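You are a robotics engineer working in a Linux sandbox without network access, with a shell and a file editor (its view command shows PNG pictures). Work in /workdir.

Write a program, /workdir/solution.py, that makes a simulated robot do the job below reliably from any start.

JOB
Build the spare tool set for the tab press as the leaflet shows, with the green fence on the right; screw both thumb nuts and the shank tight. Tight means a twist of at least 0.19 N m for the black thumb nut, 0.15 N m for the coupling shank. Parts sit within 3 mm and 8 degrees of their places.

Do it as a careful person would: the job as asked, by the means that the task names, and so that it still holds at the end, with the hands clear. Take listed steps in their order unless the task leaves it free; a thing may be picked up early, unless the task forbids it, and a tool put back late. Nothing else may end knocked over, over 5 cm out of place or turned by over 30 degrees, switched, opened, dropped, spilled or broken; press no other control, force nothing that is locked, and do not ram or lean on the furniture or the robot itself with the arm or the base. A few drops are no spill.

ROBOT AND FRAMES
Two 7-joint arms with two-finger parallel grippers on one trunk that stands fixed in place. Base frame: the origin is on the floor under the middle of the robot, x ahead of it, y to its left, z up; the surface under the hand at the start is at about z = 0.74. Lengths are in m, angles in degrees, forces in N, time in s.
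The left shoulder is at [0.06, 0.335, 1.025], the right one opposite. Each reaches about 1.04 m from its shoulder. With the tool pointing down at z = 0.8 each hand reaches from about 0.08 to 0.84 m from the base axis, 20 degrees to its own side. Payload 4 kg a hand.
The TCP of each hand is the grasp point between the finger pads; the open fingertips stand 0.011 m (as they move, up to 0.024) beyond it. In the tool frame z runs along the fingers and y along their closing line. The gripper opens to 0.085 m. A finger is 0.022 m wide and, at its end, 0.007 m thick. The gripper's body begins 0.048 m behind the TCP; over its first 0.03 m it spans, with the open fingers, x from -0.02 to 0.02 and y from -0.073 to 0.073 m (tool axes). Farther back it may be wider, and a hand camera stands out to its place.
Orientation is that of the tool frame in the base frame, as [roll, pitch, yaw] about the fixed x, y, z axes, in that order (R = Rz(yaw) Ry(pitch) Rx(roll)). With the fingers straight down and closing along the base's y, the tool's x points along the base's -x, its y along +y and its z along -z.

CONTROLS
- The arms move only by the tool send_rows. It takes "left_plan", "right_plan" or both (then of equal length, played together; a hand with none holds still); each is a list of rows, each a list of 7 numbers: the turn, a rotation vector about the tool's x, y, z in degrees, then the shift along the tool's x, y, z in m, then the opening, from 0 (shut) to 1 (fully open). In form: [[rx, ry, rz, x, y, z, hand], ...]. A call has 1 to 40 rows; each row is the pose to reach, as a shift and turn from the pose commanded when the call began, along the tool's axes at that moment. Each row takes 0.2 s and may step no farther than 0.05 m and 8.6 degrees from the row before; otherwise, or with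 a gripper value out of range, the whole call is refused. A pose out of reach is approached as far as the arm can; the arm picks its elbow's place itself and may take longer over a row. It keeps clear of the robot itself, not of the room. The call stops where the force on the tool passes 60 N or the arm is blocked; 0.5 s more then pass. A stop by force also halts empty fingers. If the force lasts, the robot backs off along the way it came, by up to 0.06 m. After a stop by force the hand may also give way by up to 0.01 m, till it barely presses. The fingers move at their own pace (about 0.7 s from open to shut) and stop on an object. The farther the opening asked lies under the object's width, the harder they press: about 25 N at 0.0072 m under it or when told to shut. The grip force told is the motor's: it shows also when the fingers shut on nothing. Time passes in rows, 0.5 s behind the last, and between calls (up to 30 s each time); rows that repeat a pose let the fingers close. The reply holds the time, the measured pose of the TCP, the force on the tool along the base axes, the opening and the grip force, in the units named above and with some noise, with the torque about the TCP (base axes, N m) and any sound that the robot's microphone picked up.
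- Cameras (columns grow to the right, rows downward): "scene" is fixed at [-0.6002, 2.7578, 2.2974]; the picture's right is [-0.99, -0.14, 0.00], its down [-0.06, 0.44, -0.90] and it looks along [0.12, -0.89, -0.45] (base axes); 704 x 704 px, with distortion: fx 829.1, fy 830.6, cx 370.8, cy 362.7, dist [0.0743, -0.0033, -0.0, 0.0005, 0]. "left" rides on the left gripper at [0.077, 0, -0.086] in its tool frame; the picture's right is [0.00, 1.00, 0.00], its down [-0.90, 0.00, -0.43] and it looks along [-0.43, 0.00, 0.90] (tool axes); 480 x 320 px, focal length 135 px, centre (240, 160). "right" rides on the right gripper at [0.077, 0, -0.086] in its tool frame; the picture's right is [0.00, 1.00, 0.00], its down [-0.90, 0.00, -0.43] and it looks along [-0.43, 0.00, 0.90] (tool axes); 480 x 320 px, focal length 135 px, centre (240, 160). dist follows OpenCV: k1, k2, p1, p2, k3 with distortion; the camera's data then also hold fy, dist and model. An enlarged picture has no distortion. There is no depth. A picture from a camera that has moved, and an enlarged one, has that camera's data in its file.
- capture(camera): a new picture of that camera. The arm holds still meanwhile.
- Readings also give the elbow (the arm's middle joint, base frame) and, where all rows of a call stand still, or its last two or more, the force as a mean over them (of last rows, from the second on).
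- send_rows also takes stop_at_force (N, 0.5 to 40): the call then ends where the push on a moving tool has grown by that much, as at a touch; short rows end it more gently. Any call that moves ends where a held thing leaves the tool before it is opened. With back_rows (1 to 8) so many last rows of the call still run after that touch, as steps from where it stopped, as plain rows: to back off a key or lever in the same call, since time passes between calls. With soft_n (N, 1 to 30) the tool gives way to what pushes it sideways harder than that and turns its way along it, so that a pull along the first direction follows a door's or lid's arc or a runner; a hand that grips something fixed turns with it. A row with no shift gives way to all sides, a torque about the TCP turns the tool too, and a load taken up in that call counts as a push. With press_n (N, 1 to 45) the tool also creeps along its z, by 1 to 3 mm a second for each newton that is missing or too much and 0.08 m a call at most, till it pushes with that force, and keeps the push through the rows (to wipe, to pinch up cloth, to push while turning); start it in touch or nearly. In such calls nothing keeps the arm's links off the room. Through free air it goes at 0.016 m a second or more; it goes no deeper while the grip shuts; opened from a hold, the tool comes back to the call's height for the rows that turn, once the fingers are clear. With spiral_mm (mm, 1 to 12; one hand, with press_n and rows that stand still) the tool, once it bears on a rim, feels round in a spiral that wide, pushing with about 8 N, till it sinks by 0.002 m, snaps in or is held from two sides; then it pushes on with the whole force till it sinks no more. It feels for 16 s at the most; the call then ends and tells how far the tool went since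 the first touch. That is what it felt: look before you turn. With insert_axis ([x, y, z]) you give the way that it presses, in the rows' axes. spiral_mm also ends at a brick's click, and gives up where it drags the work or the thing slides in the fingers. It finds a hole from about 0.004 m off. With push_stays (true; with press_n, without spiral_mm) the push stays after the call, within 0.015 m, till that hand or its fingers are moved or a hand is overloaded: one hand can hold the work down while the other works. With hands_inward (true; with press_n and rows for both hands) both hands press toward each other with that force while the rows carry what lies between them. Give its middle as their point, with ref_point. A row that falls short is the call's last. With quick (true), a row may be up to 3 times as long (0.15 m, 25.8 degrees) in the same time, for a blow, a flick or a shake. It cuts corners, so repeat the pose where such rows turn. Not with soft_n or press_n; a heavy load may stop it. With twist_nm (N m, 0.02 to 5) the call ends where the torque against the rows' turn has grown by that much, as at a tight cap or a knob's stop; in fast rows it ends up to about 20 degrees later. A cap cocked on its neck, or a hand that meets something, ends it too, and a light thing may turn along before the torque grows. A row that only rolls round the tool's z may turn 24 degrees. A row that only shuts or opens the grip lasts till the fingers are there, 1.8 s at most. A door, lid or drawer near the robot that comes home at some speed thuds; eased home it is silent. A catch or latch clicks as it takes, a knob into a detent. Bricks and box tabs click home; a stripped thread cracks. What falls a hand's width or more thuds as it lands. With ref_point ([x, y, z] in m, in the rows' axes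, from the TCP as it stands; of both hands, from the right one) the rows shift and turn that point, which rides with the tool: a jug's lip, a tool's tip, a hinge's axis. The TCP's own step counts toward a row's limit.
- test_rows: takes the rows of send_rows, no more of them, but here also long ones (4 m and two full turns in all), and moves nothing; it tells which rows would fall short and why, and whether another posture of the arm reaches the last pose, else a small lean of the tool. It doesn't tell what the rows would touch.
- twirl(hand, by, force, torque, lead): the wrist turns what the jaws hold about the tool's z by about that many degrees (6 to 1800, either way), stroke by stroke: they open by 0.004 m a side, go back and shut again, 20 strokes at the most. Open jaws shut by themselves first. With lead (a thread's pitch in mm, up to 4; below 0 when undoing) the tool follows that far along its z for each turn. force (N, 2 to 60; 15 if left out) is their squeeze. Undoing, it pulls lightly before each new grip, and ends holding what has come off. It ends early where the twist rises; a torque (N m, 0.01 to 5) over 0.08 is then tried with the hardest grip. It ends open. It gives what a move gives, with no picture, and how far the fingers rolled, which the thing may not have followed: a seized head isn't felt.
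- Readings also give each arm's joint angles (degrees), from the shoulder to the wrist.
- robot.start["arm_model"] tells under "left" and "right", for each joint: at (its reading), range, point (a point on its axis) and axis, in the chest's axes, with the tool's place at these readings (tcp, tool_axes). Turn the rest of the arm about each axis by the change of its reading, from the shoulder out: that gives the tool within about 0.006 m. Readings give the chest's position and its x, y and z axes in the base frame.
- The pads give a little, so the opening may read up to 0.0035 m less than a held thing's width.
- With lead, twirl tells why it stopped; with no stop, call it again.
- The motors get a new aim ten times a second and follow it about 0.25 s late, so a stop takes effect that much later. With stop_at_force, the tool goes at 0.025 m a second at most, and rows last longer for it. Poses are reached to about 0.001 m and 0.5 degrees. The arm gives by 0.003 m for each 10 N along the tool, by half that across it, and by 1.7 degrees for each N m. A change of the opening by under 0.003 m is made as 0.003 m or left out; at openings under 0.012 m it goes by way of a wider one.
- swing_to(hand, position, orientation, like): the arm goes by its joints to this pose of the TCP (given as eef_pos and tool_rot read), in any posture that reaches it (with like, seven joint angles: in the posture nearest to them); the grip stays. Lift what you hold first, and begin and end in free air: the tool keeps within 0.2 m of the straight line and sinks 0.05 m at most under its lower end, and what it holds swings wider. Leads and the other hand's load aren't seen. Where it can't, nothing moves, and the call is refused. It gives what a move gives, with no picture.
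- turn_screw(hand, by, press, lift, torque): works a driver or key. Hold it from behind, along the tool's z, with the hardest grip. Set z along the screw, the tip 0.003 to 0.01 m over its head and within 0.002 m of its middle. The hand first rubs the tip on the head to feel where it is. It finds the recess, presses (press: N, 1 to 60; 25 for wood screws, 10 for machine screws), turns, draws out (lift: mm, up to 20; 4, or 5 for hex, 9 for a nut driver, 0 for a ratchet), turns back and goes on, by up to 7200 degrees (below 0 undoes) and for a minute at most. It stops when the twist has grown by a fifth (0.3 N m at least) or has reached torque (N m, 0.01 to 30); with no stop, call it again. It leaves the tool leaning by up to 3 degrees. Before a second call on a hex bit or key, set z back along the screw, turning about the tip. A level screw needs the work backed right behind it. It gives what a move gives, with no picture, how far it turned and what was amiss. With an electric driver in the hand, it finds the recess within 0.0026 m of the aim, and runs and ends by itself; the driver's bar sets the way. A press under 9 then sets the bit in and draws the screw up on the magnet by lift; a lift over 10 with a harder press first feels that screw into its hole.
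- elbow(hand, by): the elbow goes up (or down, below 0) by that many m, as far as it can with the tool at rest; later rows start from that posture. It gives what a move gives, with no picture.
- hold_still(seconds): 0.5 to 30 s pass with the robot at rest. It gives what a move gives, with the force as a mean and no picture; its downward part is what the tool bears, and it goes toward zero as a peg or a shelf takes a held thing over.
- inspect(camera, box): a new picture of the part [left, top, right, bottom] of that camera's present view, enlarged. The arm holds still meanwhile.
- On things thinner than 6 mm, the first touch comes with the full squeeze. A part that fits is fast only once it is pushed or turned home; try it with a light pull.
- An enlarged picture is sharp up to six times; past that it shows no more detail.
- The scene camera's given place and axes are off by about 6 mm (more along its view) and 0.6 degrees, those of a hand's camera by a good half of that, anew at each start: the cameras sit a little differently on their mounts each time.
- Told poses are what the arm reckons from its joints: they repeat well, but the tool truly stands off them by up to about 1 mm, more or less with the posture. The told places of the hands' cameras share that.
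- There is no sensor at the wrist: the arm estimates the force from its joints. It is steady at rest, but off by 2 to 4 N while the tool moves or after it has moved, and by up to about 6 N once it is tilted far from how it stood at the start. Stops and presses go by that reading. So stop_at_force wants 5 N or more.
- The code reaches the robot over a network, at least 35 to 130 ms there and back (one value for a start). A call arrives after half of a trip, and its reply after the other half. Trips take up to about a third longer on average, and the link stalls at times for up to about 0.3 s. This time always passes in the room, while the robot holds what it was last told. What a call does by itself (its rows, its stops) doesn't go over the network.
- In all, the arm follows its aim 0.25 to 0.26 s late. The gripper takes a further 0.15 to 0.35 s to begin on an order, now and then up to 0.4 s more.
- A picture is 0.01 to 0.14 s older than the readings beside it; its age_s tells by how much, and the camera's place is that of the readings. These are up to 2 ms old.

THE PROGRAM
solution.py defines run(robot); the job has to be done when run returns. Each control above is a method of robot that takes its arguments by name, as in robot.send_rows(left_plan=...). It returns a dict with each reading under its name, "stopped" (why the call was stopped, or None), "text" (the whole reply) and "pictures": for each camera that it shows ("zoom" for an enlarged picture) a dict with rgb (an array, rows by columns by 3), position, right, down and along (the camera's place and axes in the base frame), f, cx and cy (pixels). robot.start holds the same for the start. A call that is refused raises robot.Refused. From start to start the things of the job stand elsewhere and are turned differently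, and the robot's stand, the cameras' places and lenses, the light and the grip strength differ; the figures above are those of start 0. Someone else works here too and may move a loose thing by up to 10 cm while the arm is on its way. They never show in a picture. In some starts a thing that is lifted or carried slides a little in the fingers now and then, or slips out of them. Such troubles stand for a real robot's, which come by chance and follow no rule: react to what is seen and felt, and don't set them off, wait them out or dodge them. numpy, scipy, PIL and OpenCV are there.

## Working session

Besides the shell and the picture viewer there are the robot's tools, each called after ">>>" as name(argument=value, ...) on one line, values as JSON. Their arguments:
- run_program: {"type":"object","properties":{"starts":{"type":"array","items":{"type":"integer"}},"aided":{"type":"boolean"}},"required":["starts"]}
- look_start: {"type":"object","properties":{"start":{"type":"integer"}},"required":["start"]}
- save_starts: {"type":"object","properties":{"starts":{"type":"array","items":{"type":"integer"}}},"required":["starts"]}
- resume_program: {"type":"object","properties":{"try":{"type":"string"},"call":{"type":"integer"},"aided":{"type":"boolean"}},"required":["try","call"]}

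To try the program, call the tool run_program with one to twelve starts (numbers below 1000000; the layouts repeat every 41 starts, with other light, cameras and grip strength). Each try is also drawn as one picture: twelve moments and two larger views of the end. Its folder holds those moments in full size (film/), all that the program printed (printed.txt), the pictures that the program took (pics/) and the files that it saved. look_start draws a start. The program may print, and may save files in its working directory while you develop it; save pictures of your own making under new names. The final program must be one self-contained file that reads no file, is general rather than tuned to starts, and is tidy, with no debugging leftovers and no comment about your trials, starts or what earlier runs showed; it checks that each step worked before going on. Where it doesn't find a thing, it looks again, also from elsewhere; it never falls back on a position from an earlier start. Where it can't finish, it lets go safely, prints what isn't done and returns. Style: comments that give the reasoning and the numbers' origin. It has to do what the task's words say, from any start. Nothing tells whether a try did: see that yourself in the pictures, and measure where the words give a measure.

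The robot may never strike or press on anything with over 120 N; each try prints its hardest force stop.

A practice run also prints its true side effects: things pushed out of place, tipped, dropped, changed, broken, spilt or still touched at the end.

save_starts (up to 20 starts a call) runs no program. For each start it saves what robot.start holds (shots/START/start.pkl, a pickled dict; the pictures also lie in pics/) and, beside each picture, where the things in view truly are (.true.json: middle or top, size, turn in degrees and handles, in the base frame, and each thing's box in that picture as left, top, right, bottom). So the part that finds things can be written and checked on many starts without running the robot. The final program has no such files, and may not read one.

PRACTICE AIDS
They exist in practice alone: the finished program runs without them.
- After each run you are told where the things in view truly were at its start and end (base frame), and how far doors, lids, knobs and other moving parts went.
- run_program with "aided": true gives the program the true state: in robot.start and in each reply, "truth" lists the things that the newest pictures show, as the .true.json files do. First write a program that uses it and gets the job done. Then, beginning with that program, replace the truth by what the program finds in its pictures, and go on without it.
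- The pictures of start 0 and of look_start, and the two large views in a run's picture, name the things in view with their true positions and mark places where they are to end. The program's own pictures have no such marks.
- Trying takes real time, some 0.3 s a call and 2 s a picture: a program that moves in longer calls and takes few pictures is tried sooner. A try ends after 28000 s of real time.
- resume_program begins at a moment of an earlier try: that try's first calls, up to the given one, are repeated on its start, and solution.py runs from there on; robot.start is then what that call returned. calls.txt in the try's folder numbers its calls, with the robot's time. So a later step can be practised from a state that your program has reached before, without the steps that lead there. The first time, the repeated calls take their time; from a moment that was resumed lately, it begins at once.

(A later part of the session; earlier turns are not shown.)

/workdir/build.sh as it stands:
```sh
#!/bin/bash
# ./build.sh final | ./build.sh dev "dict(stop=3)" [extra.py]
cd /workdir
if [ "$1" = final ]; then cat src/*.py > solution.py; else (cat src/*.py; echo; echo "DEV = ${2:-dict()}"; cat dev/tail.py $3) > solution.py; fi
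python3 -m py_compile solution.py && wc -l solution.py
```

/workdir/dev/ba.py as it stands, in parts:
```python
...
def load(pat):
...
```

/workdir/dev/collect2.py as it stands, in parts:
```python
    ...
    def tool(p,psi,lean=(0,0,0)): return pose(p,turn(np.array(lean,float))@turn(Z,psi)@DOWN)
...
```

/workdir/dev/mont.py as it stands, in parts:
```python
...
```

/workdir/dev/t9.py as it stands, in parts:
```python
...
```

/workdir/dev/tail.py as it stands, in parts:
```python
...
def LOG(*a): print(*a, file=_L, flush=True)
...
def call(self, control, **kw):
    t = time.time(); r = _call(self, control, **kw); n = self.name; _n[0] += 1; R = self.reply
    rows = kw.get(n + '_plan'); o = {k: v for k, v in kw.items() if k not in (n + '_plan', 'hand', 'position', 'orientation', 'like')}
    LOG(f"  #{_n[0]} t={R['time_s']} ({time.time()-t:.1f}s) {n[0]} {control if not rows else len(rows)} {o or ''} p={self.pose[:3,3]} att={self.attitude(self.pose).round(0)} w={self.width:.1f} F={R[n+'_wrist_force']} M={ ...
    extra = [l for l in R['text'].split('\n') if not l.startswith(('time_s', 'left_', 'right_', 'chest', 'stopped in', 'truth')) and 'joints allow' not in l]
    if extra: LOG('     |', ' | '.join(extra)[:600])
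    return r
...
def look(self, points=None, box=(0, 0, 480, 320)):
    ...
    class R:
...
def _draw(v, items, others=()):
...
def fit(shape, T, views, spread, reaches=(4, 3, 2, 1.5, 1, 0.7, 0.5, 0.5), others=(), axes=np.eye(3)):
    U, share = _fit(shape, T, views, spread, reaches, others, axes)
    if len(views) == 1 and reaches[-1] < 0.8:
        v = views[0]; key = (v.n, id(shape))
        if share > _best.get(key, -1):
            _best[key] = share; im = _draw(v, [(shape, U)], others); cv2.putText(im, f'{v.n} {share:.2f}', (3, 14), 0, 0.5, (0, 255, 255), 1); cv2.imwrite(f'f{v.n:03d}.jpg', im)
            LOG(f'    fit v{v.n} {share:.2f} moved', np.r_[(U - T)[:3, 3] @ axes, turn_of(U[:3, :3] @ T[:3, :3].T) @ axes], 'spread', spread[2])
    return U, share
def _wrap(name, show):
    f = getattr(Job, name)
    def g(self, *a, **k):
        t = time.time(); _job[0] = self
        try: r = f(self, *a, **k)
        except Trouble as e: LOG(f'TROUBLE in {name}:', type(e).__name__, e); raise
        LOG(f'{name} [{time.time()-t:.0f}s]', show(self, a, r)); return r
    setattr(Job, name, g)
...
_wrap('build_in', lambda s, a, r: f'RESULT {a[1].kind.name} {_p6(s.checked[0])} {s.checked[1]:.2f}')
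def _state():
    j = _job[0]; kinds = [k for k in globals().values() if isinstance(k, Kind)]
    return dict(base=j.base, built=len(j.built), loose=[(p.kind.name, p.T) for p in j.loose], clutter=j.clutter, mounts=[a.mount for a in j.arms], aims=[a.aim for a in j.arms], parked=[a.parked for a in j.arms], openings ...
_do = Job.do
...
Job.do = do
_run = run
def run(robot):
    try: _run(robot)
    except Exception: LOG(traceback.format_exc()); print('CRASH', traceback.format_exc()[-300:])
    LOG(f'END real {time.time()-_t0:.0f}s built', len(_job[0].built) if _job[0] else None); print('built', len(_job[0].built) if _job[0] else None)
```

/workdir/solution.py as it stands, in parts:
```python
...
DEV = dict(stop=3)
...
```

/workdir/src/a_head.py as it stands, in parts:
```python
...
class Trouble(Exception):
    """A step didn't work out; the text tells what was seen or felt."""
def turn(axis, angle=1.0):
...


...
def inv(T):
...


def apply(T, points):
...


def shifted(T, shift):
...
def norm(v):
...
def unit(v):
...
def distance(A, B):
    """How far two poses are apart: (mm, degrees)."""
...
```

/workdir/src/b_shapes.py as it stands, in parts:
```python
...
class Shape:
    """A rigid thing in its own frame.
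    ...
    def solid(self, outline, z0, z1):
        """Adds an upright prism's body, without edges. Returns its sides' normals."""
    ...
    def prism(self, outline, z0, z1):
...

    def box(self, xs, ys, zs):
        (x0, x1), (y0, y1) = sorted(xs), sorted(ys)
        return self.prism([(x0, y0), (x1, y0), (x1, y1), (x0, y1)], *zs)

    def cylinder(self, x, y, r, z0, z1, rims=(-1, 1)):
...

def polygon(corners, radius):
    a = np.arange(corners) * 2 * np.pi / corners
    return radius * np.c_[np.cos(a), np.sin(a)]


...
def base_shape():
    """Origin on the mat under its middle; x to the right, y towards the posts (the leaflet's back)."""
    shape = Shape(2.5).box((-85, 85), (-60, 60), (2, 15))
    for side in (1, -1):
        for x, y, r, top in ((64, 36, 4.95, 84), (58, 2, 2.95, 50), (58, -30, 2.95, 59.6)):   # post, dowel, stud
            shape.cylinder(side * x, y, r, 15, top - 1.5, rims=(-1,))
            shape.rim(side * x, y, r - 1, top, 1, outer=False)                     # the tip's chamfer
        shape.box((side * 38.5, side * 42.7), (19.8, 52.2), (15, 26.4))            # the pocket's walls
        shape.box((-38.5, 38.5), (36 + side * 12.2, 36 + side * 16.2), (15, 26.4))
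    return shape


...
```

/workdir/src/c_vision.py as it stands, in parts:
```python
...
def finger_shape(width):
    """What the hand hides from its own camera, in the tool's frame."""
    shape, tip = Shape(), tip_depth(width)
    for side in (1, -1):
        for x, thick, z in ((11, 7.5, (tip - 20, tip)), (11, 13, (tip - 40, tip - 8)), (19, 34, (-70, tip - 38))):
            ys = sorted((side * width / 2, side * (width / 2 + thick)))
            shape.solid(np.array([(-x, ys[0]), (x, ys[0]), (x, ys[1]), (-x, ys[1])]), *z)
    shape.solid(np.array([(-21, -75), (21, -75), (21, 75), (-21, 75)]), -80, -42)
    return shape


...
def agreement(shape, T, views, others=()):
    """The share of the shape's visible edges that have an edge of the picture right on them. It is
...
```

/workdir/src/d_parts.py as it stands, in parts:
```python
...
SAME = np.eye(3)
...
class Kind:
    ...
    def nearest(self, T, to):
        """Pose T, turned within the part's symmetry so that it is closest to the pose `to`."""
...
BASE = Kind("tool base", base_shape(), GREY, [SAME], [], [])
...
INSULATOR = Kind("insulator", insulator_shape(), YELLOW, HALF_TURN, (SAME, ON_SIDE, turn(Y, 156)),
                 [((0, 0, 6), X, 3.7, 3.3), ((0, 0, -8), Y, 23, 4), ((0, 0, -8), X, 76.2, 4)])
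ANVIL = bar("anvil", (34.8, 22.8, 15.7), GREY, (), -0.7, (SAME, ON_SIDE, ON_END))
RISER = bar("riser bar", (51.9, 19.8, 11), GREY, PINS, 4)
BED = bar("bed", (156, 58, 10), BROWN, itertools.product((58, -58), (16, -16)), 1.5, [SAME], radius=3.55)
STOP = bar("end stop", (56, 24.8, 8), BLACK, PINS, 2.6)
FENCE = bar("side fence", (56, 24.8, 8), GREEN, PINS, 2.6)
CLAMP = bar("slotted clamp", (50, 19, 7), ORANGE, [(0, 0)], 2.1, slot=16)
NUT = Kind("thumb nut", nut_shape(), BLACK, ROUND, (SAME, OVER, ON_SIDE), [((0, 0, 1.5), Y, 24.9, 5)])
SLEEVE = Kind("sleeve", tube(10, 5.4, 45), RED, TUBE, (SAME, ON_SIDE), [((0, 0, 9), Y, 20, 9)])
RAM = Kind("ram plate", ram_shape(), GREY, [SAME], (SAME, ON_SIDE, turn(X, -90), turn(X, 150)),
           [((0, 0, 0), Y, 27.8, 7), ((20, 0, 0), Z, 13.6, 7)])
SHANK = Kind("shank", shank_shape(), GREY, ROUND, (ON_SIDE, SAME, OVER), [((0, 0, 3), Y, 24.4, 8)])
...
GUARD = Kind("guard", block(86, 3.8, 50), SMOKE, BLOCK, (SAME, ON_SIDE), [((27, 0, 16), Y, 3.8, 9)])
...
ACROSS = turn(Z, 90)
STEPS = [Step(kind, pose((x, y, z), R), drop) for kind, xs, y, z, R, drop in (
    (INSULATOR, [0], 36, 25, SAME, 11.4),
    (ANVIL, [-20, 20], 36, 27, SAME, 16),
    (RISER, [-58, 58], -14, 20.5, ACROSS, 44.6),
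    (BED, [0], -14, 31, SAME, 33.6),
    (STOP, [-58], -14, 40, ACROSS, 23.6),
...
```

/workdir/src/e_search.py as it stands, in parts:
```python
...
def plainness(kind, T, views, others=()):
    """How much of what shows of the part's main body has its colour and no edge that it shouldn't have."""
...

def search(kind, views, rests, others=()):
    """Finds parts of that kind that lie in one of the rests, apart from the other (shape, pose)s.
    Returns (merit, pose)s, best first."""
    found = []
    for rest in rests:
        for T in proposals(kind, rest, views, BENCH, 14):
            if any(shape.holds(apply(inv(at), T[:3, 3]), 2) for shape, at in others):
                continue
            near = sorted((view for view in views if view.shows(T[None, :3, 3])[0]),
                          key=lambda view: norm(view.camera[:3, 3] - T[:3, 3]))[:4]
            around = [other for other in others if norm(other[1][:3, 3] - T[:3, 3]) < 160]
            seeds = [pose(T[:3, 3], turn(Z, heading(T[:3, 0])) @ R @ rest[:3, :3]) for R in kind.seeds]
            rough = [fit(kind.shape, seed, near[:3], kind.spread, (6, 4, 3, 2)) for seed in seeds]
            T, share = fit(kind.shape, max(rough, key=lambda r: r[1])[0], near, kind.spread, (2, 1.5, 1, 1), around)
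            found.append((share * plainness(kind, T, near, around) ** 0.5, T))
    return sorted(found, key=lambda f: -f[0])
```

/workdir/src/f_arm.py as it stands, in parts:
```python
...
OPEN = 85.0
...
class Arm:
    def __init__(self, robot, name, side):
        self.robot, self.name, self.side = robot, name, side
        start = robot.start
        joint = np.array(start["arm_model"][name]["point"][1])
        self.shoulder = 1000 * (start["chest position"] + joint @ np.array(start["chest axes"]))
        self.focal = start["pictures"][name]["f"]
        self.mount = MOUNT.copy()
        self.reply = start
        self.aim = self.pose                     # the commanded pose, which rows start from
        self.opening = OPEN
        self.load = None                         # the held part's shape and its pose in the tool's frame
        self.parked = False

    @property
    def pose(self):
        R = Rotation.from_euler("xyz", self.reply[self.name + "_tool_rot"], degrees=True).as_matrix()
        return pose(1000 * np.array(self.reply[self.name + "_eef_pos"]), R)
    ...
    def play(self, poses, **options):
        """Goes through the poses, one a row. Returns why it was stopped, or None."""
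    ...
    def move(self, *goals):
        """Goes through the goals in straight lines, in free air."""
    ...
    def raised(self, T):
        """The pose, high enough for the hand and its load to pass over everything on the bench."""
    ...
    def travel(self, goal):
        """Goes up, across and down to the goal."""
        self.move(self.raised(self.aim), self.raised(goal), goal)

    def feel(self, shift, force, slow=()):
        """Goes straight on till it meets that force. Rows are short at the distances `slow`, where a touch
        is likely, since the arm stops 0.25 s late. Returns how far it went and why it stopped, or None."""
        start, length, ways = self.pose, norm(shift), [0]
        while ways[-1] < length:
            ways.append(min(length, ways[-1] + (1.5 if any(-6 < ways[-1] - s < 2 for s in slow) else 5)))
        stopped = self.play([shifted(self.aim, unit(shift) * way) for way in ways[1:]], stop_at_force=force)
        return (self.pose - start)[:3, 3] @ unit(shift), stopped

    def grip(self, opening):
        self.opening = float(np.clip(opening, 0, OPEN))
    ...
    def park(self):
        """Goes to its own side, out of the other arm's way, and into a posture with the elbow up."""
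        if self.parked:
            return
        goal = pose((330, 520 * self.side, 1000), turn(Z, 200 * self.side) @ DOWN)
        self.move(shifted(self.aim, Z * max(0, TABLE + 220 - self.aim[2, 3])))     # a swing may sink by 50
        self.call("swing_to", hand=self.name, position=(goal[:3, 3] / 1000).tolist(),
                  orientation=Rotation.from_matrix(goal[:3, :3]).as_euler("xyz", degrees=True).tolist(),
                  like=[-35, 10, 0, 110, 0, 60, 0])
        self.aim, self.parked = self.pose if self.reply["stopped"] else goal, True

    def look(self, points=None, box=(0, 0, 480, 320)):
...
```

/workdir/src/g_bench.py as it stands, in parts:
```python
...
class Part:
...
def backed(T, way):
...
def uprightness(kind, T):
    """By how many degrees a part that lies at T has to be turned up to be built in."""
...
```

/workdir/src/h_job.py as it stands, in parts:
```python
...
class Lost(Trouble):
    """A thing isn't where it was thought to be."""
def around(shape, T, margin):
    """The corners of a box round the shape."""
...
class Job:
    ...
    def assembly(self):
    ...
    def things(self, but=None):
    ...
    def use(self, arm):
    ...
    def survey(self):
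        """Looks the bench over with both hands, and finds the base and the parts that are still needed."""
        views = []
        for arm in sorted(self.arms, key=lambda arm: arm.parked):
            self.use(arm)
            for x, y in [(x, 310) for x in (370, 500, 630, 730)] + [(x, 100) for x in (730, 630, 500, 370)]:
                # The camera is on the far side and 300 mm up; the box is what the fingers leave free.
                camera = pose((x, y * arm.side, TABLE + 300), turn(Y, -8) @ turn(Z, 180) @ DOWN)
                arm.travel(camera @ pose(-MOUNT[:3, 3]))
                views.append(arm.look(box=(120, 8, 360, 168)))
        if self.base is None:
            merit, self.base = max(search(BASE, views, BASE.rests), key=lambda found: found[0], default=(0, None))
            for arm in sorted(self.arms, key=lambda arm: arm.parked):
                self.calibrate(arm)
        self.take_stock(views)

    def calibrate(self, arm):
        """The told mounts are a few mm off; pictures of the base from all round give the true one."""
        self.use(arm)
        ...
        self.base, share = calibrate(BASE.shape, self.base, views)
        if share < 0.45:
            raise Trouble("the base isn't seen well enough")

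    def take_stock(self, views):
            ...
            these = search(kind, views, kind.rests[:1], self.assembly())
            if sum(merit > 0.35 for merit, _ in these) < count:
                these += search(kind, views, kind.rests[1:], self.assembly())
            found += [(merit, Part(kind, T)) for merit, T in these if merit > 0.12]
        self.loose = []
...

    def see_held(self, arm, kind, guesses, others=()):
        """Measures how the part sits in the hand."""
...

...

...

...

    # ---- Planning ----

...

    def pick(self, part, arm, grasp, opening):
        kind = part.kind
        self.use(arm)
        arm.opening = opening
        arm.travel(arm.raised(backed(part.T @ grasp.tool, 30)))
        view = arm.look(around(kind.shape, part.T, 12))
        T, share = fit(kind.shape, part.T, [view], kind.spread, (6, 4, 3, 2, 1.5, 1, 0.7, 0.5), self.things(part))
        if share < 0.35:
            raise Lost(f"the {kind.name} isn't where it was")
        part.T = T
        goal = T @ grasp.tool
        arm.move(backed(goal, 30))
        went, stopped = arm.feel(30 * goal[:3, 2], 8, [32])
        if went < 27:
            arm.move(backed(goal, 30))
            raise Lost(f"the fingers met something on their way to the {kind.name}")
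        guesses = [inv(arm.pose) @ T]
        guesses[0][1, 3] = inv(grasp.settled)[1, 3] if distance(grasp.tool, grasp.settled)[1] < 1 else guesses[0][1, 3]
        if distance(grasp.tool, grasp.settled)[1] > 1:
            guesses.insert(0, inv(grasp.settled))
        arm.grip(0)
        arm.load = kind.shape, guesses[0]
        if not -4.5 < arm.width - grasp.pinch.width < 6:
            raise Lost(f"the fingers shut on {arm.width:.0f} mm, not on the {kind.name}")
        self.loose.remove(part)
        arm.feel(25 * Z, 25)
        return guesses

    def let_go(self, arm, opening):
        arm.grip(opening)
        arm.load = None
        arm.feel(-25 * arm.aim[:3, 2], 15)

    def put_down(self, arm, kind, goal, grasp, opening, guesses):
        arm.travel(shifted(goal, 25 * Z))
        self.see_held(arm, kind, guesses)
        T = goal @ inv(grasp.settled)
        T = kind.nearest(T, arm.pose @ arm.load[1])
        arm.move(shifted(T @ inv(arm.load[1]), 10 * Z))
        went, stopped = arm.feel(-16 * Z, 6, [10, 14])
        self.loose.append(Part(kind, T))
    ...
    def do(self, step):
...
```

View /tmp/v.png

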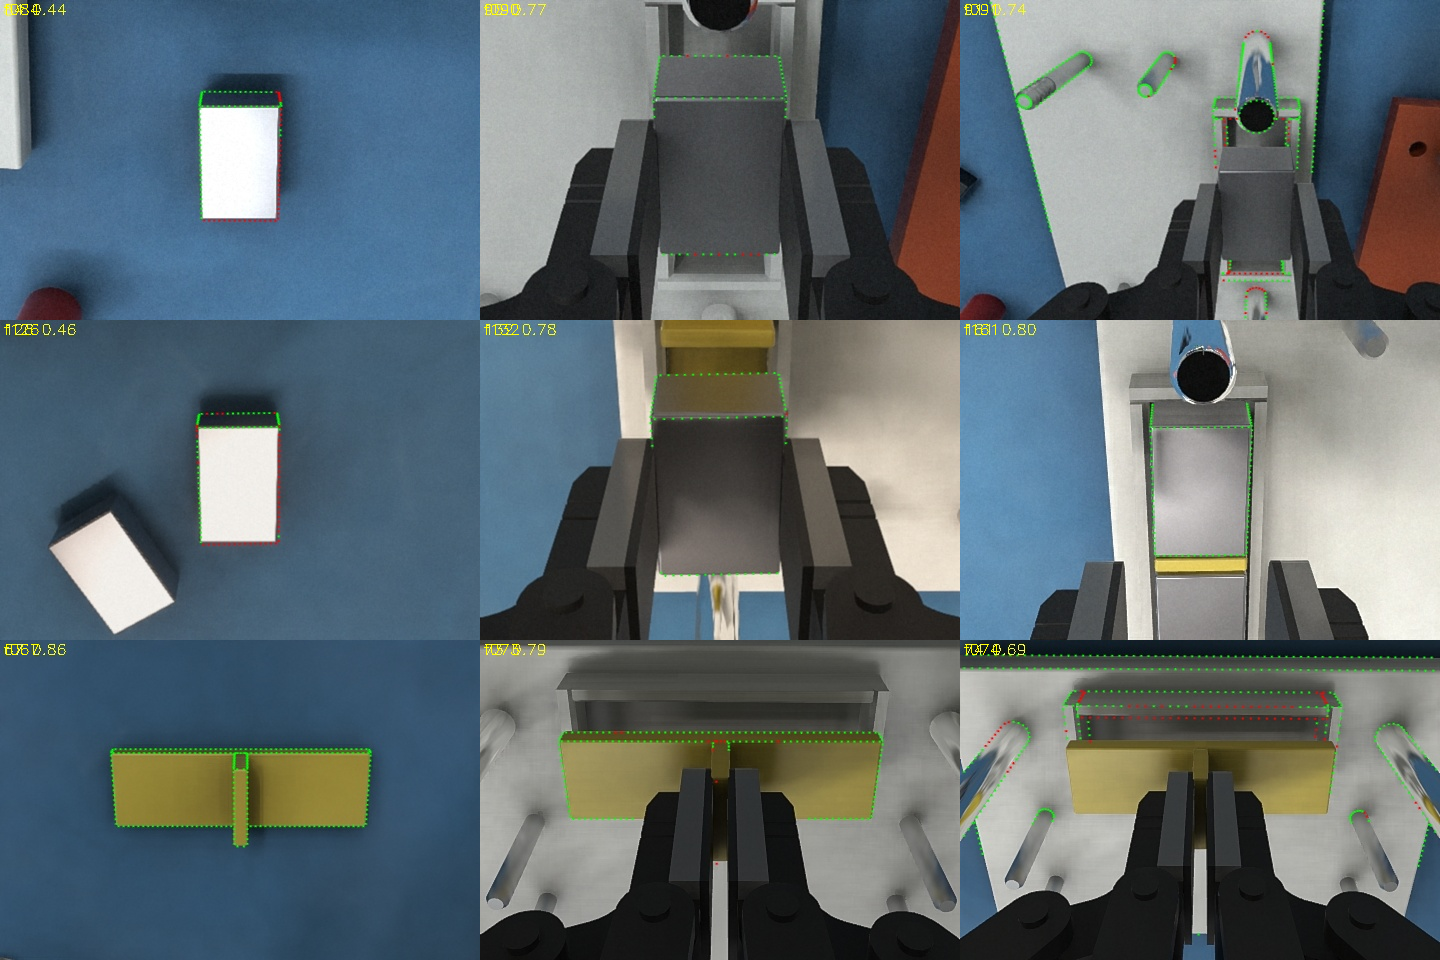

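```bash
cd /workdir; python3 dev/mont.py 3 1 runs/012_start9/f073.jpg runs/012_start9/f074.jpg runs/012_start9/f081.jpg runs/012_start9/f085.jpg runs/012_start9/f091.jpg runs/012_start9/f092.jpg; grep -n "calibrate\|see_base\|RESULT" runs/012_start*/log.txt | cut -c1-170; ls runs/012_start9/f0*
```

```text
runs/012_start0/log.txt:28:calibrate [25s] right base [566.01  63.25 740.12   0.     0.01 -99.66] mount [ 0.91 -1.68  0.65  0.04 -0.06 -0.06]
runs/012_start0/log.txt:37:calibrate [27s] left base [565.69  63.61 740.14   0.     0.01 -99.32] mount [ 0.93  1.84 -4.23 -0.26  0.23 -0.4 ]
runs/012_start0/log.txt:71:see_base [1s] [565.5   63.38 740.3    0.     0.01 -99.66]
runs/012_start0/log.txt:80:build_in [19s] RESULT insulator [-0.37 -0.05 -0.8   1.22  0.1  -0.07] 0.83
runs/012_start0/log.txt:95:see_base [1s] [565.92  63.72 740.31  -0.02  -0.02 -99.75]
runs/012_start0/log.txt:107:build_in [49s] RESULT anvil [-0.94 -0.91  1.96  0.12  1.63 -0.04] 0.79
runs/012_start0/log.txt:122:see_base [1s] [566.29  64.59 740.08  -0.03  -0.03 -99.66]
runs/012_start12/log.txt:27:calibrate [24s] right base [534.14 -44.76 739.82  -0.     0.   -89.81] mount [ 1.47  1.45  6.58  0.2  -0.25  0.37]
runs/012_start12/log.txt:36:calibrate [29s] left base [535.52 -43.7  739.83   0.01   0.   -89.58] mount [ 1.03  2.47  2.85 -0.26  0.07  0.28]
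runs/012_start12/log.txt:69:see_base [1s] [533.98 -44.74 739.91   0.01   0.01 -89.83]
runs/012_start12/log.txt:78:build_in [16s] RESULT insulator [-0.01 -0.56 -1.2   0.82 -0.31 -0.07] 0.84
runs/012_start12/log.txt:93:see_base [1s] [534.09 -44.79 739.86  -0.04   0.   -89.89]
runs/012_start12/log.txt:105:build_in [45s] RESULT anvil [-1.12 -0.26  1.99 -0.11  2.59 -0.66] 0.82
runs/012_start12/log.txt:120:see_base [1s] [534.22 -43.82 739.87  -0.04   0.01 -89.9 ]
runs/012_start3/log.txt:27:calibrate [22s] right base [525.39 121.62 740.31   0.    -0.   -96.34] mount [ 2.04 -0.69 -3.26  0.18 -0.27  0.01]
runs/012_start3/log.txt:36:calibrate [27s] left base [525.51 121.58 740.56   0.01  -0.   -96.15] mount [ 1.5  -0.8  -1.44  0.2  -0.15  0.23]
runs/012_start3/log.txt:68:see_base [1s] [525.22 121.31 740.62   0.01  -0.02 -96.16]
runs/012_start3/log.txt:76:build_in [14s] RESULT insulator [ 0.11 -0.75 -1.22  0.63  0.28 -0.08] 0.83
runs/012_start3/log.txt:93:see_base [1s] [525.21 121.56 740.26  -0.01  -0.04 -96.42]
runs/012_start3/log.txt:104:build_in [27s] RESULT anvil [ 0.29 -0.64  2.77  0.05  1.1  -0.01] 0.74
runs/012_start3/log.txt:118:see_base [1s] [525.36 121.68 739.84  -0.01  -0.05 -96.27]
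runs/012_start5/log.txt:28:calibrate [26s] right base [534.7  -45.29 740.07  -0.01   0.   -89.85] mount [-0.34 -2.6  -3.01 -0.07 -0.01 -0.26]
runs/012_start5/log.txt:37:calibrate [29s] left base [534.18 -45.27 740.48  -0.     0.   -90.2 ] mount [ 0.57 -0.64  7.38 -0.03  0.08 -0.07]
runs/012_start5/log.txt:71:see_base [1s] [534.84 -45.32 740.18  -0.01   0.01 -89.84]
runs/012_start5/log.txt:80:build_in [15s] RESULT insulator [-0.04 -0.58 -0.61 -0.63 -0.52  0.02] 0.28
runs/012_start5/log.txt:95:see_base [1s] [535.24 -45.26 740.17  -0.08   0.02 -89.95]
runs/012_start5/log.txt:104:build_in [18s] RESULT anvil [-1.48  0.35  1.92  0.27 -2.42  1.09] 0.52
runs/012_start5/log.txt:118:see_base [1s] [534.77 -45.01 740.17  -0.09   0.02 -89.79]
runs/012_start5/log.txt:125:build_in [16s] RESULT anvil [ 0.65  0.41 -0.48  0.33 -1.58  0.79] 0.35
runs/012_start7/log.txt:27:calibrate [25s] right base [497.61 112.82 740.86   0.01  -0.    32.87] mount [-0.34  2.19  0.48 -0.32  0.08 -0.  ]
runs/012_start7/log.txt:36:calibrate [27s] left base [497.36 112.77 739.69   0.01  -0.    32.9 ] mount [-2.77  3.01 -2.67  0.13 -0.    0.26]
runs/012_start7/log.txt:69:see_base [1s] [497.87 112.69 740.91  -0.    -0.01  32.9 ]
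runs/012_start7/log.txt:78:build_in [18s] RESULT insulator [ 0.12 -0.65 -1.02  0.21  0.31 -0.64] 0.85
runs/012_start7/log.txt:138:see_base [1s] [497.59 113.06 740.63   0.01  -0.    32.79]
runs/012_start7/log.txt:148:build_in [45s] RESULT anvil [ 1.42 -0.52  5.19 -0.88  2.56 -0.23] 0.77
runs/012_start7/log.txt:164:see_base [1s] [497.12 112.74 739.47   0.02   0.03  32.89]
runs/012_start7/log.txt:175:build_in [44s] RESULT anvil [-0.44 -0.32  0.95  0.37 -2.13 -0.63] 0.80
runs/012_start9/log.txt:27:calibrate [23s] right base [546.11  54.31 740.44   0.01   0.01 -86.56] mount [ 1.49 -0.01 -4.31  0.1   0.12  0.07]
runs/012_start9/log.txt:36:calibrate [29s] left base [547.58  53.24 740.45   0.01  -0.   -86.48] mount [ 2.65 -1.85  1.72  0.15  0.36 -0.11]
runs/012_start9/log.txt:69:see_base [1s] [545.91  54.25 740.6    0.01   0.   -86.52]
runs/012_start9/log.txt:78:build_in [16s] RESULT insulator [-0.41 -0.56 -0.93  0.92 -0.34  0.07] 0.82
runs/012_start9/log.txt:94:see_base [1s] [547.84  53.28 740.08   0.03   0.   -86.55]
runs/012_start9/f066.jpg
runs/012_start9/f072.jpg
runs/012_start9/f073.jpg
runs/012_start9/f081.jpg
runs/012_start9/f085.jpg
runs/012_start9/f091.jpg
runs/012_start9/f092.jpg[ WARN:0@0.017] global loadsave.cpp:275 findDecoder imread_('runs/012_start9/f074.jpg'): can't open/read file: check file path/integrity
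Traceback (most recent call last):
  File "/workdir/dev/mont.py", line 16, in <module>
    mont(ims,nc,sc=sc)
    ~~~~^^^^^^^^^^^^^^
  File "/workdir/dev/mont.py", line 3, in mont
    H=max(i.shape[0] for i in ims);W=max(i.shape[1] for i in ims)
  File "/workdir/dev/mont.py", line 3, in <genexpr>
    H=max(i.shape[0] for i in ims);W=max(i.shape[1] for i in ims)
          ^^^^^^^
AttributeError: 'NoneType' object has no attribute 'shape'
```

View /tmp/v.png

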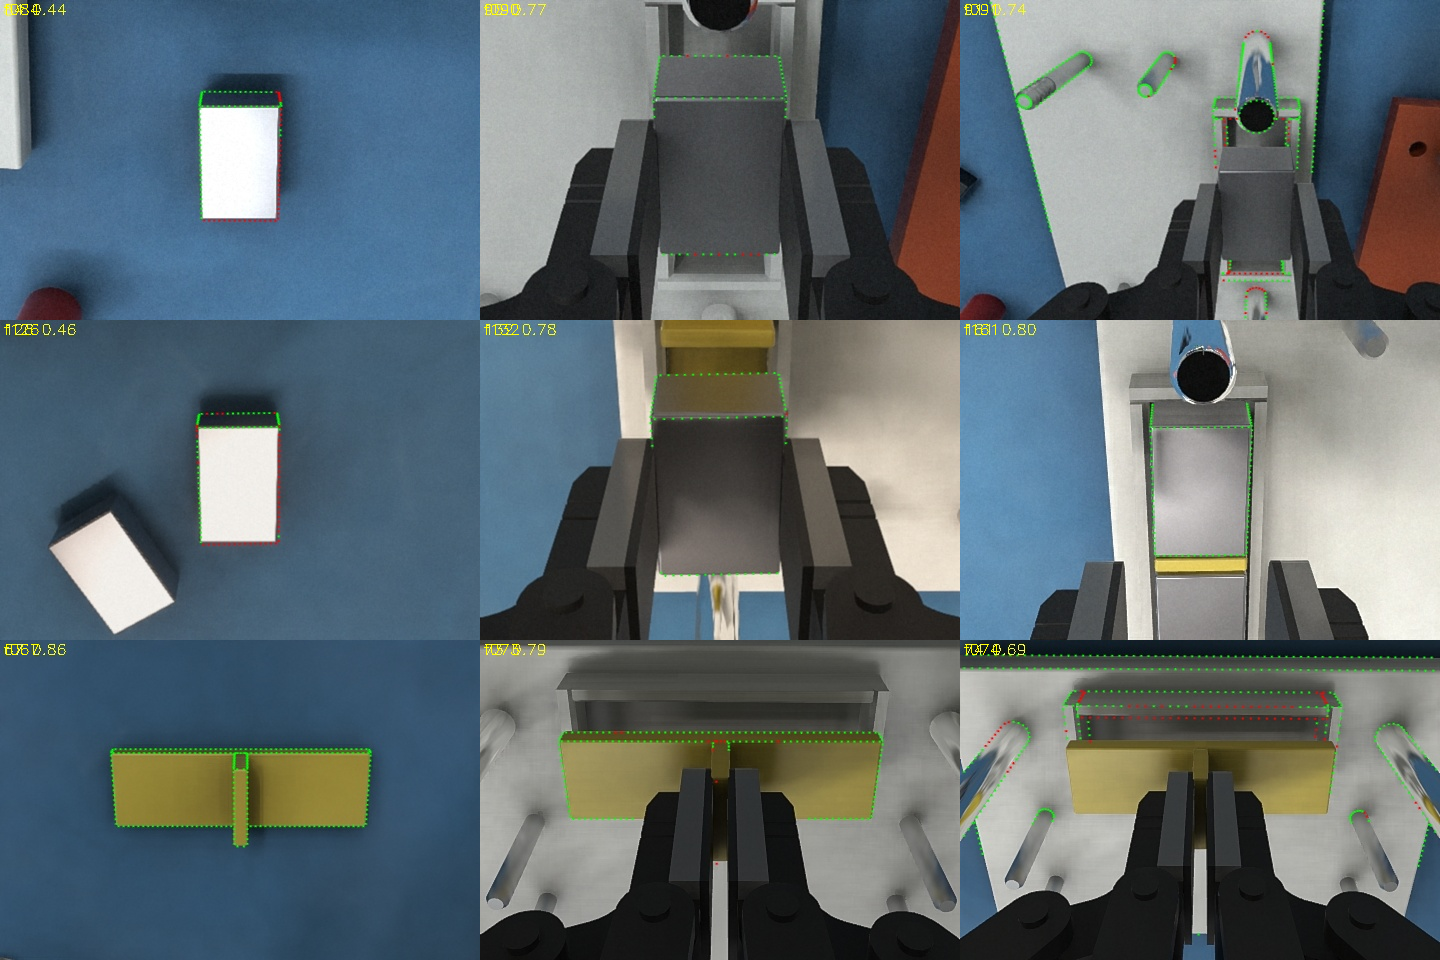

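```bash
cd /workdir; python3 dev/mont.py 3 1 runs/012_start9/f072.jpg runs/012_start9/f073.jpg runs/012_start9/f081.jpg runs/012_start9/f085.jpg runs/012_start9/f091.jpg runs/012_start9/f092.jpg
```

```text
(no output)
```

View /tmp/v.png

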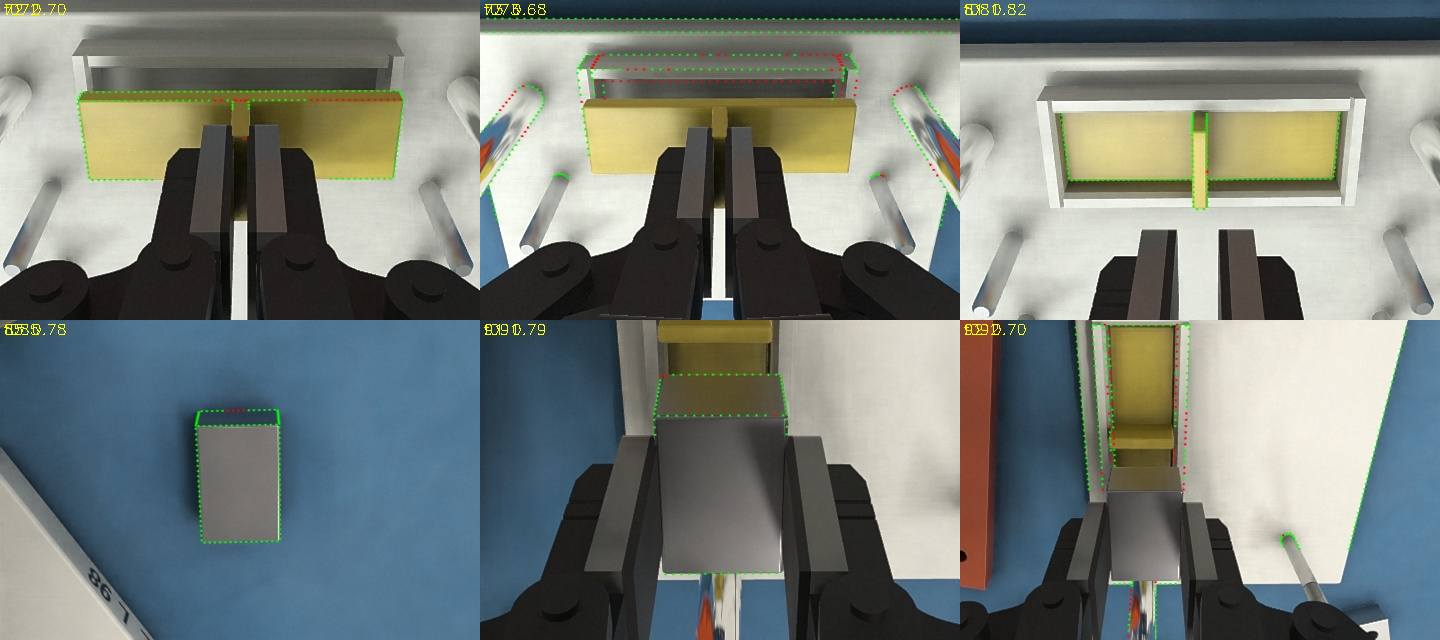

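```bash
cd /workdir; python3 - <<'E'
def sub(p,a,b):
    s=open(p).read(); assert a in s,(p,a[:60]); open(p,'w').write(s.replace(a,b))
# shapes: pocket with outer edges only
sub('src/b_shapes.py','''    def box(self, xs, ys, zs):
        (x0, x1), (y0, y1) = sorted(xs), sorted(ys)
        return self.prism([(x0, y0), (x1, y0), (x1, y1), (x0, y1)], *zs)
''','''    def box(self, xs, ys, zs):
        return self.prism(rectangle(xs, ys), *zs)
''')
sub('src/b_shapes.py','''def polygon(corners, radius):''','''def rectangle(xs, ys):
    (x0, x1), (y0, y1) = sorted(xs), sorted(ys)
    return np.array([(x0, y0), (x1, y0), (x1, y1), (x0, y1)], float)


def polygon(corners, radius):''')
sub('src/b_shapes.py','''        shape.box((side * 38.5, side * 42.7), (19.8, 52.2), (15, 26.4))            # the pocket's walls
        shape.box((-38.5, 38.5), (36 + side * 12.2, 36 + side * 16.2), (15, 26.4))
    return shape
''','''        shape.solid(rectangle((side * 39, side * 42.7), (19.8, 52.2)), 15, 26.4)   # the pocket's walls
        shape.solid(rectangle((-39, 39), (36 + side * 12.5, 36 + side * 16.2)), 15, 26.4)
    # The walls are chamfered inside, so only their outer edges are sharp.
    shape.samples = np.vstack([shape.samples, Shape(2.5).box((-42.7, 42.7), (19.8, 52.2), (15, 26.4)).samples])
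    return shape
''')
sub('src/c_vision.py','''            ys = sorted((side * width / 2, side * (width / 2 + thick)))
            shape.solid(np.array([(-x, ys[0]), (x, ys[0]), (x, ys[1]), (-x, ys[1])]), *z)
    shape.solid(np.array([(-21, -75), (21, -75), (21, 75), (-21, 75)]), -80, -42)
''','''            shape.solid(rectangle((-x, x), (side * width / 2, side * (width / 2 + thick))), *z)
    shape.solid(rectangle((-21, 21), (-75, 75)), -80, -42)
''')
s=open('src/d_parts.py').read(); i=s.index("    (INSULATOR, [0], 36, 25")
s=s[:i]+'''    (INSULATOR, [0], 36, 26, SAME, 11),
    (ANVIL, [-20.7, 20.7], 36, 29, SAME, 15),    # 0.7 outward: the walls have a lead-in, the fin has none
    (RISER, [-58, 58], -14, 21.5, ACROSS, 44),
    (BED, [0], -14, 32, SAME, 33),
    (STOP, [-58], -14, 41, ACROSS, 23),
    (FENCE, [58], -14, 41, ACROSS, 23),
    (CLAMP, [-58, 58], -14, 48.5, ACROSS, 15),
    (NUT, [-58, 58], -30, 59, SAME, 8),
    (SLEEVE, [-64, 64], 36, 38.5, SAME, 68),
    (RAM, [0], 36, 68, SAME, 23),
    (SHANK, [0], 36, 91, SAME, 8.5),
    (GUARD, [0], 16.7, 78, SAME, 22)) for x in xs]


'''
open('src/d_parts.py','w').write(s)
# arm
sub('src/f_arm.py','''        self.opening = OPEN
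''','''        self.adrift = False                      # after a touch, the commanded pose is known only roughly
        self.opening = OPEN
''')
sub('src/f_arm.py','''                self.aim = self.pose
                return stopped''','''                self.aim, self.adrift = self.pose, True
                return stopped''')
sub('src/f_arm.py','''        """Goes up, across and down to the goal."""
        self.move(self.raised(self.aim), self.raised(goal), goal)
''','''        """Goes up, across and down to the goal."""
        if self.adrift:
            self.move(self.raised(self.aim))
            self.swing(self.pose, self.reply[self.name + "_joint angles"])
        self.move(self.raised(self.aim), self.raised(goal), goal)

    def swing(self, goal, joints):
        """Unlike rows, this commands a pose outright, so the aim is known exactly afterwards."""
        angles = Rotation.from_matrix(goal[:3, :3]).as_euler("xyz", degrees=True)
        self.adrift = bool(self.call("swing_to", hand=self.name, position=(goal[:3, 3] / 1000).tolist(),
                                     orientation=angles.tolist(), like=list(joints)))
        self.aim = self.pose if self.adrift else goal
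''')
sub('src/f_arm.py','''        start, length, ways = self.pose, norm(shift), [0]
''','''        start, length, ways = self.aim, norm(shift), [0]
''')
sub('src/f_arm.py','''        stopped = self.play([shifted(self.aim, unit(shift) * way) for way in ways[1:]], stop_at_force=force)
        return (self.pose - start)[:3, 3] @ unit(shift), stopped
''','''        stopped = self.play([shifted(start, unit(shift) * way) for way in ways[1:]], stop_at_force=force)
        went = (self.pose - start)[:3, 3] @ unit(shift)
        if stopped:
            self.aim = shifted(start, unit(shift) * went)            # a stop leaves the aim on the rows' line
        return went
''')
sub('src/f_arm.py','Returns how far it went and why it stopped, or None."""','Returns how far it went."""')
sub('src/f_arm.py','''        self.call("swing_to", hand=self.name, position=(goal[:3, 3] / 1000).tolist(),
                  orientation=Rotation.from_matrix(goal[:3, :3]).as_euler("xyz", degrees=True).tolist(),
                  like=[-35, 10, 0, 110, 0, 60, 0])
        self.aim, self.parked = self.pose if self.reply["stopped"] else goal, True
''','''        self.swing(goal, (-35, 10, 0, 110, 0, 60, 0))
        self.parked = True
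''')
sub('src/f_arm.py','''        self.parked = False

    @property
    def pose''','''        self.parked = False
        self.base = None                         # as this arm sees it; the arms disagree by up to 2 mm

    @property
    def pose''')
# job
sub('src/h_job.py','''        if share < 0.45:
            raise Trouble("the base isn't seen well enough")
''','''        arm.base = self.base
        if share < 0.45:
            raise Trouble("the base isn't seen well enough")
''')
s=open('src/h_job.py').read()
a=s.index('    def see_held'); b=s.index('    # ---- Planning')
s=s[:a]+'''    def see_held(self, arm, kind, guesses):
        """Measures how the part sits in the hand."""
        if arm.width < 2:
            raise Lost(f"the {kind.name} has slipped out")
        view = arm.look(around(kind.shape, arm.pose @ guesses[0], 8))
        axes = view.tool[:3, :3]

        def best(starts, spread, reaches):
            return max((fit(kind.shape, view.tool @ G, [view], spread, reaches, (), axes) for G in starts),
                       key=lambda result: result[1])

        # One picture tells depth and tilt poorly, so the part is taken not to have slid unless that fits worse.
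        T, share = best(guesses, (2, 0.6, 0.4, 0.2, 0.2, 1), (2.5, 2, 1.5, 1, 0.7, 0.5, 0.5))
        slides = [pose((0, 0, z)) @ pose(G[:3, 3], turn(Y, a) @ G[:3, :3])
                  for G in guesses for z in (0, 5) for a in (0, -12, 12)]
        slid, better = best(slides, (8, 0.8, 8, 2, 20, 2), (5, 4, 3, 2, 1.5, 1, 0.7, 0.5, 0.5))
        if better > share + 0.08:
            T, share = slid, better
        if share < 0.3:
            raise Lost(f"the {kind.name} isn't seen in the hand")
        arm.load = kind.shape, inv(view.tool) @ T

    def see_base(self, arm, near, others=()):
        """Measures the base with the same camera, in the same posture, as the part that is to go on it."""
        points = apply(self.base, (near[:3, 3] * (1, 1, 0) + list(itertools.product((-70, 70), (-70, 70), (15, 50))))
                       .clip((-90, -65, 0), (90, 65, 90)))
        view = arm.look(points)
        self.base = arm.base
        T, share = fit(BASE.shape, self.base, [view], (1, 1, 0.3, 0.05, 0.05, 1), (3, 2, 1.5, 1, 0.7, 0.5, 0.5),
                       self.assembly()[1:] + list(others))
        if share < 0.35:
            raise Lost("the base isn't where it was")
        self.base = arm.base = T
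        return view

'''+s[b:]
a=s.index('    def pick('); b=s.index('    def do(')
s=s[:a]+'''    def pick(self, part, arm, grasp, opening):
        kind, views = part.kind, []
        self.use(arm)
        arm.opening = opening
        arm.travel(arm.raised(backed(part.T @ grasp.tool, 30)))
        for back in (30, 0):
            # The second look, from close by, also tells whether the part still lies there.
            views.append(arm.look(around(kind.shape, part.T, 12)))
            others = self.things(part)
            part.T, _ = fit(kind.shape, part.T, views, kind.spread, (6, 4, 3, 2, 1.5, 1, 0.7, 0.5), others)
            if merit(kind, part.T, views[-1:], others) < 0.2:
                raise Lost(f"the {kind.name} isn't where it was")
            goal = backed(part.T @ grasp.tool, back)
            arm.move(shifted(goal, Z * (arm.aim[2, 3] - goal[2, 3])) if back else backed(goal, 30))
            way = (goal - arm.aim)[:3, 3]
            if arm.feel(way, 10, () if back else [32]) < norm(way) - 3:
                arm.move(shifted(arm.aim, -unit(way) * 20))
                raise Lost(f"the fingers met something on their way to the {kind.name}")
        guesses = [inv(arm.pose) @ part.T]
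        if distance(grasp.tool, grasp.settled)[1] > 1:
            guesses.insert(0, inv(grasp.settled))
        else:
            guesses[0][1, 3] = inv(grasp.settled)[1, 3]              # the fingers centre it
        arm.grip(0)
        arm.load = kind.shape, guesses[0]
        if not max(2, grasp.pinch.width - 4.5) < arm.width < grasp.pinch.width + 6:
            raise Lost(f"the fingers shut on {arm.width:.0f} mm, not on the {kind.name}")
        self.loose.remove(part)
        arm.feel(25 * Z, 25)
        return guesses

    def let_go(self, arm, opening):
        arm.grip(opening)
        arm.load = None
        arm.feel(-25 * arm.aim[:3, 2], 15)

    def put_down(self, arm, kind, goal, grasp, opening, guesses):
        arm.travel(shifted(goal, 25 * Z))
        self.see_held(arm, kind, guesses)
        T = goal @ inv(grasp.settled)
        T = kind.nearest(T, arm.pose @ arm.load[1])
        arm.move(shifted(T @ inv(arm.load[1]), 10 * Z))
        arm.feel(-16 * Z, 6, [10, 14])
        self.loose.append(Part(kind, T))
        self.let_go(arm, opening)

    def build_in(self, arm, step, goal, grasp, guesses):
        kind = step.kind
        arm.travel(shifted(goal, (step.drop + 12) * Z))
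        for attempt in range(4):
            self.see_held(arm, kind, guesses)
            held = arm.pose @ arm.load[1]
            self.see_base(arm, step.place, [(kind.shape, held)])
            goal = kind.nearest(self.base @ step.place, held) @ inv(arm.load[1])
            if self.lower(arm, step, goal):
                break
            arm.feel(Z * (goal[2, 3] + step.drop + 12 - arm.pose[2, 3]), 25)
            arm.travel(shifted(goal, (step.drop + 12) * Z))
            guesses = [arm.load[1]]
        else:
            raise Trouble(f"the {kind.name} doesn't go down")
        if kind in (NUT, SHANK):
            self.screw(arm, step, goal)
        self.let_go(arm, grasp.pinch.width + 3.6)
        arm.move(shifted(arm.aim, 30 * Z))
        view = arm.look(around(kind.shape, self.base @ step.place, 15))
        T, share = fit(kind.shape, kind.nearest(self.base @ step.place, held), [view], (3, 3, 1, 1, 1, 3),
                       (2, 1.5, 1, 0.7, 0.5), self.assembly())
        self.checked = inv(self.base @ step.place) @ kind.nearest(T, self.base @ step.place), share
        self.built.append(step)

    def lower(self, arm, step, goal):
        """Brings the held part straight down to its seat. Tells whether it got there."""
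        way = step.drop + 3
        arm.move(shifted(goal, way * Z))
        arm.feel(-(way + 4) * Z, 8, [3, way, way + 4])
        if step.kind in (NUT, SHANK):
            return True
        if arm.pose[2, 3] > goal[2, 3] + 2:
            if not arm.play([arm.aim] * 2, press_n=10, spiral_mm=3):
                return False
            arm.feel((goal[2, 3] - 4 - arm.pose[2, 3]) * Z, 12, [0])
        return arm.pose[2, 3] < goal[2, 3] + 2

    def screw(self, arm, step, goal):
        for _ in range(8):
            arm.call("twirl", hand=arm.name, by=540, torque=0.3, lead=1.25)
            arm.aim, arm.adrift = arm.pose, True
            arm.look(around(step.kind.shape, self.base @ step.place, 15))
            if arm.reply["stopped"] or arm.pose[2, 3] < goal[2, 3] - 1.5:
                break

'''+s[b:]
open('src/h_job.py','w').write(s)
sub('src/e_search.py','''def search(kind''','''def merit(kind, T, views, others=()):
    """How well the views bear out that the part lies at T, from 0 to 1."""
    return agreement(kind.shape, T, views, others) * plainness(kind, T, views, others) ** 0.5


def search(kind''')
sub('src/e_search.py','''            T, share = fit(kind.shape, max(rough, key=lambda r: r[1])[0], near, kind.spread, (2, 1.5, 1, 1), around)
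            found.append((share * plainness(kind, T, near, around) ** 0.5, T))''','''            T, _ = fit(kind.shape, max(rough, key=lambda r: r[1])[0], near, kind.spread, (2, 1.5, 1, 1), around)
            found.append((merit(kind, T, near, around), T))''')
s=open('src/h_job.py').read()
s=s.replace("merit, self.base = max(search","_, self.base = max(search").replace("sum(merit > 0.35 for merit, _ in these)","sum(score > 0.35 for score, _ in these)").replace("[(merit, Part(kind, T)) for merit, T in these if merit > 0.12]","[(score, Part(kind, T)) for score, T in these if score > 0.12]")
open('src/h_job.py','w').write(s)
# dev tail
s=open('dev/tail.py').read()
s=s.replace("""F={R[n+'_wrist_force']} M={R[n+'_moment']} q={[round(x) for x in R[n+'_joint angles']]}", ('STOP ' + r[:160]) if r else '')""","""F={R[n+'_wrist_force']} Mz={R[n+'_moment'][2]}" + (f" q={[round(x) for x in R[n+'_joint angles']]}" if (r and 'as much as' not in r) or DEV.get('q') else ''), ('STOP ' + (r[:14] if 'as much as' in r else r[:260])) if r else '')""")
s=s.replace("p={self.pose[:3,3]}","p={self.pose[:3,3].round(1)}")
s=s.replace("def _wrap(name, show):","""_merit = merit
def merit(kind, T, views, others=()):
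    m = _merit(kind, T, views, others)
    if len(views) == 1:
        v = views[0]; im = _draw(v, [(kind.shape, T)], others); cv2.putText(im, f'      m {m:.2f}', (3, 30), 0, 0.5, (0, 255, 255), 1); cv2.imwrite(f'f{v.n:03d}.jpg', im); LOG(f'    merit v{v.n} {kind.name} {m:.2f} at {T[:3,3].round(1)} up {uprightness(kind, T):.0f}')
    return m
def _wrap(name, show):""")
s=s.replace("cv2.putText(im, f'{v.n} {share:.2f}', (3, 14)","cv2.putText(im, f'      {share:.2f}', (3, 14)")
s=s.replace("def _state():","_wrap('lower', lambda s, a, r: f'{r} off {(a[0].pose - a[2])[:3,3]}')\ndef _state():")
s=s.replace("openings=[a.opening for a in j.arms], n=_n[0])","openings=[a.opening for a in j.arms], n=_n[0], adrift=[a.adrift for a in j.arms], bases=[a.base for a in j.arms], replies=[{k: v for k, v in a.reply.items() if k != 'pictures'} for a in j.arms], shoulders=[a.shoulder for a in j.arms])")
s=s.replace("""_run = run
def run(robot):
    try: _run(robot)""","""_run = run
def _resume(robot):
    st = pickle.load(open(DEV['state'], 'rb')); kinds = {k.name: k for k in globals().values() if isinstance(k, Kind)}
    class Rb: start = pickle.load(open('/workdir/shots/0/start.pkl', 'rb'))
    j = _job[0] = Job(Rb); j.base = st['base']; j.built = STEPS[:st['built']]; j.loose = [Part(kinds[n], T) for n, T in st['loose']]; j.clutter = st['clutter']; _n[0] = st['n']
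    for i, a in enumerate(j.arms):
        a.robot = robot; a.mount[:] = st['mounts'][i]; a.aim = st['aims'][i]; a.parked = st['parked'][i]; a.opening = st['openings'][i]; a.adrift = st['adrift'][i]; a.base = st['bases'][i]; a.reply = st['replies'][i]; a.shoulder = st['shoulders'][i]
    if 'experiment' in globals(): return experiment(j, robot)
    try:
        for step in STEPS[st['built']:]: j.do(step)
    except Trouble as e: print('Not done:', e)
    for a in j.arms: a.park()
def run(robot):
    try: (_resume if 'state' in DEV else _run)(robot)""")
open('dev/tail.py','w').write(s)
E
./build.sh dev "dict()"; cd dev; python3 t9.py 5 | cut -c1-150 | tail -8
```

```text
1377 solution.py
3.4s thumb nut: from [ 720. -159.  747.] right att [  0.  -0.   0. 180.] skew 0 open 39 to [504.  13. 820.] [  0.   0.  -0. 120.] detour=False
2.0s thumb nut: from [ 303. -209.  747.] left att [ -0.   0.   0. 180.] skew 0 open 39 to [ 504. -103.  820.] [ 0.  0. -0. 90.] detour=False
12.6s sleeve: from [ 418. -135.  763.] right att [  0.   0.  -0. 231.] skew 0 open 34 to [570.  19. 803.] [  0.   0.  -0. 165.] detour=False
5.4s sleeve: from [ 653. -237.  763.] right att [ -0.   0.   0. 231.] skew 0 open 34 to [ 570. -109.  803.] [  0.   0.  -0. 165.] detour=False
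0.3s ram plate: from [708.  19. 758.] left att [ -8. -10.   0. 229.] skew 0 open 35 to [570. -45. 825.] [ 0.  0. -0. 90.] detour=False
1.5s shank: from [ 682. -311.  752.] right att [ -3. -45.   0. 177.] skew 0 open 38 to [394. -86. 773.] [-43.  12.   0. 255.] detour=True
4.6s shank: from [ 390. -100.  756.] right att [ -0.   0.   0. 270.] skew 0 open 38 to [570. -45. 850.] [  0.   0.  -0. 120.] detour=False
0.7s guard: from [742. 178. 769.] left att [ -0.   0.   0. 271.] skew 0 open 18 to [551. -18. 850.] [ 0.  0. -0. 90.] detour=False
```

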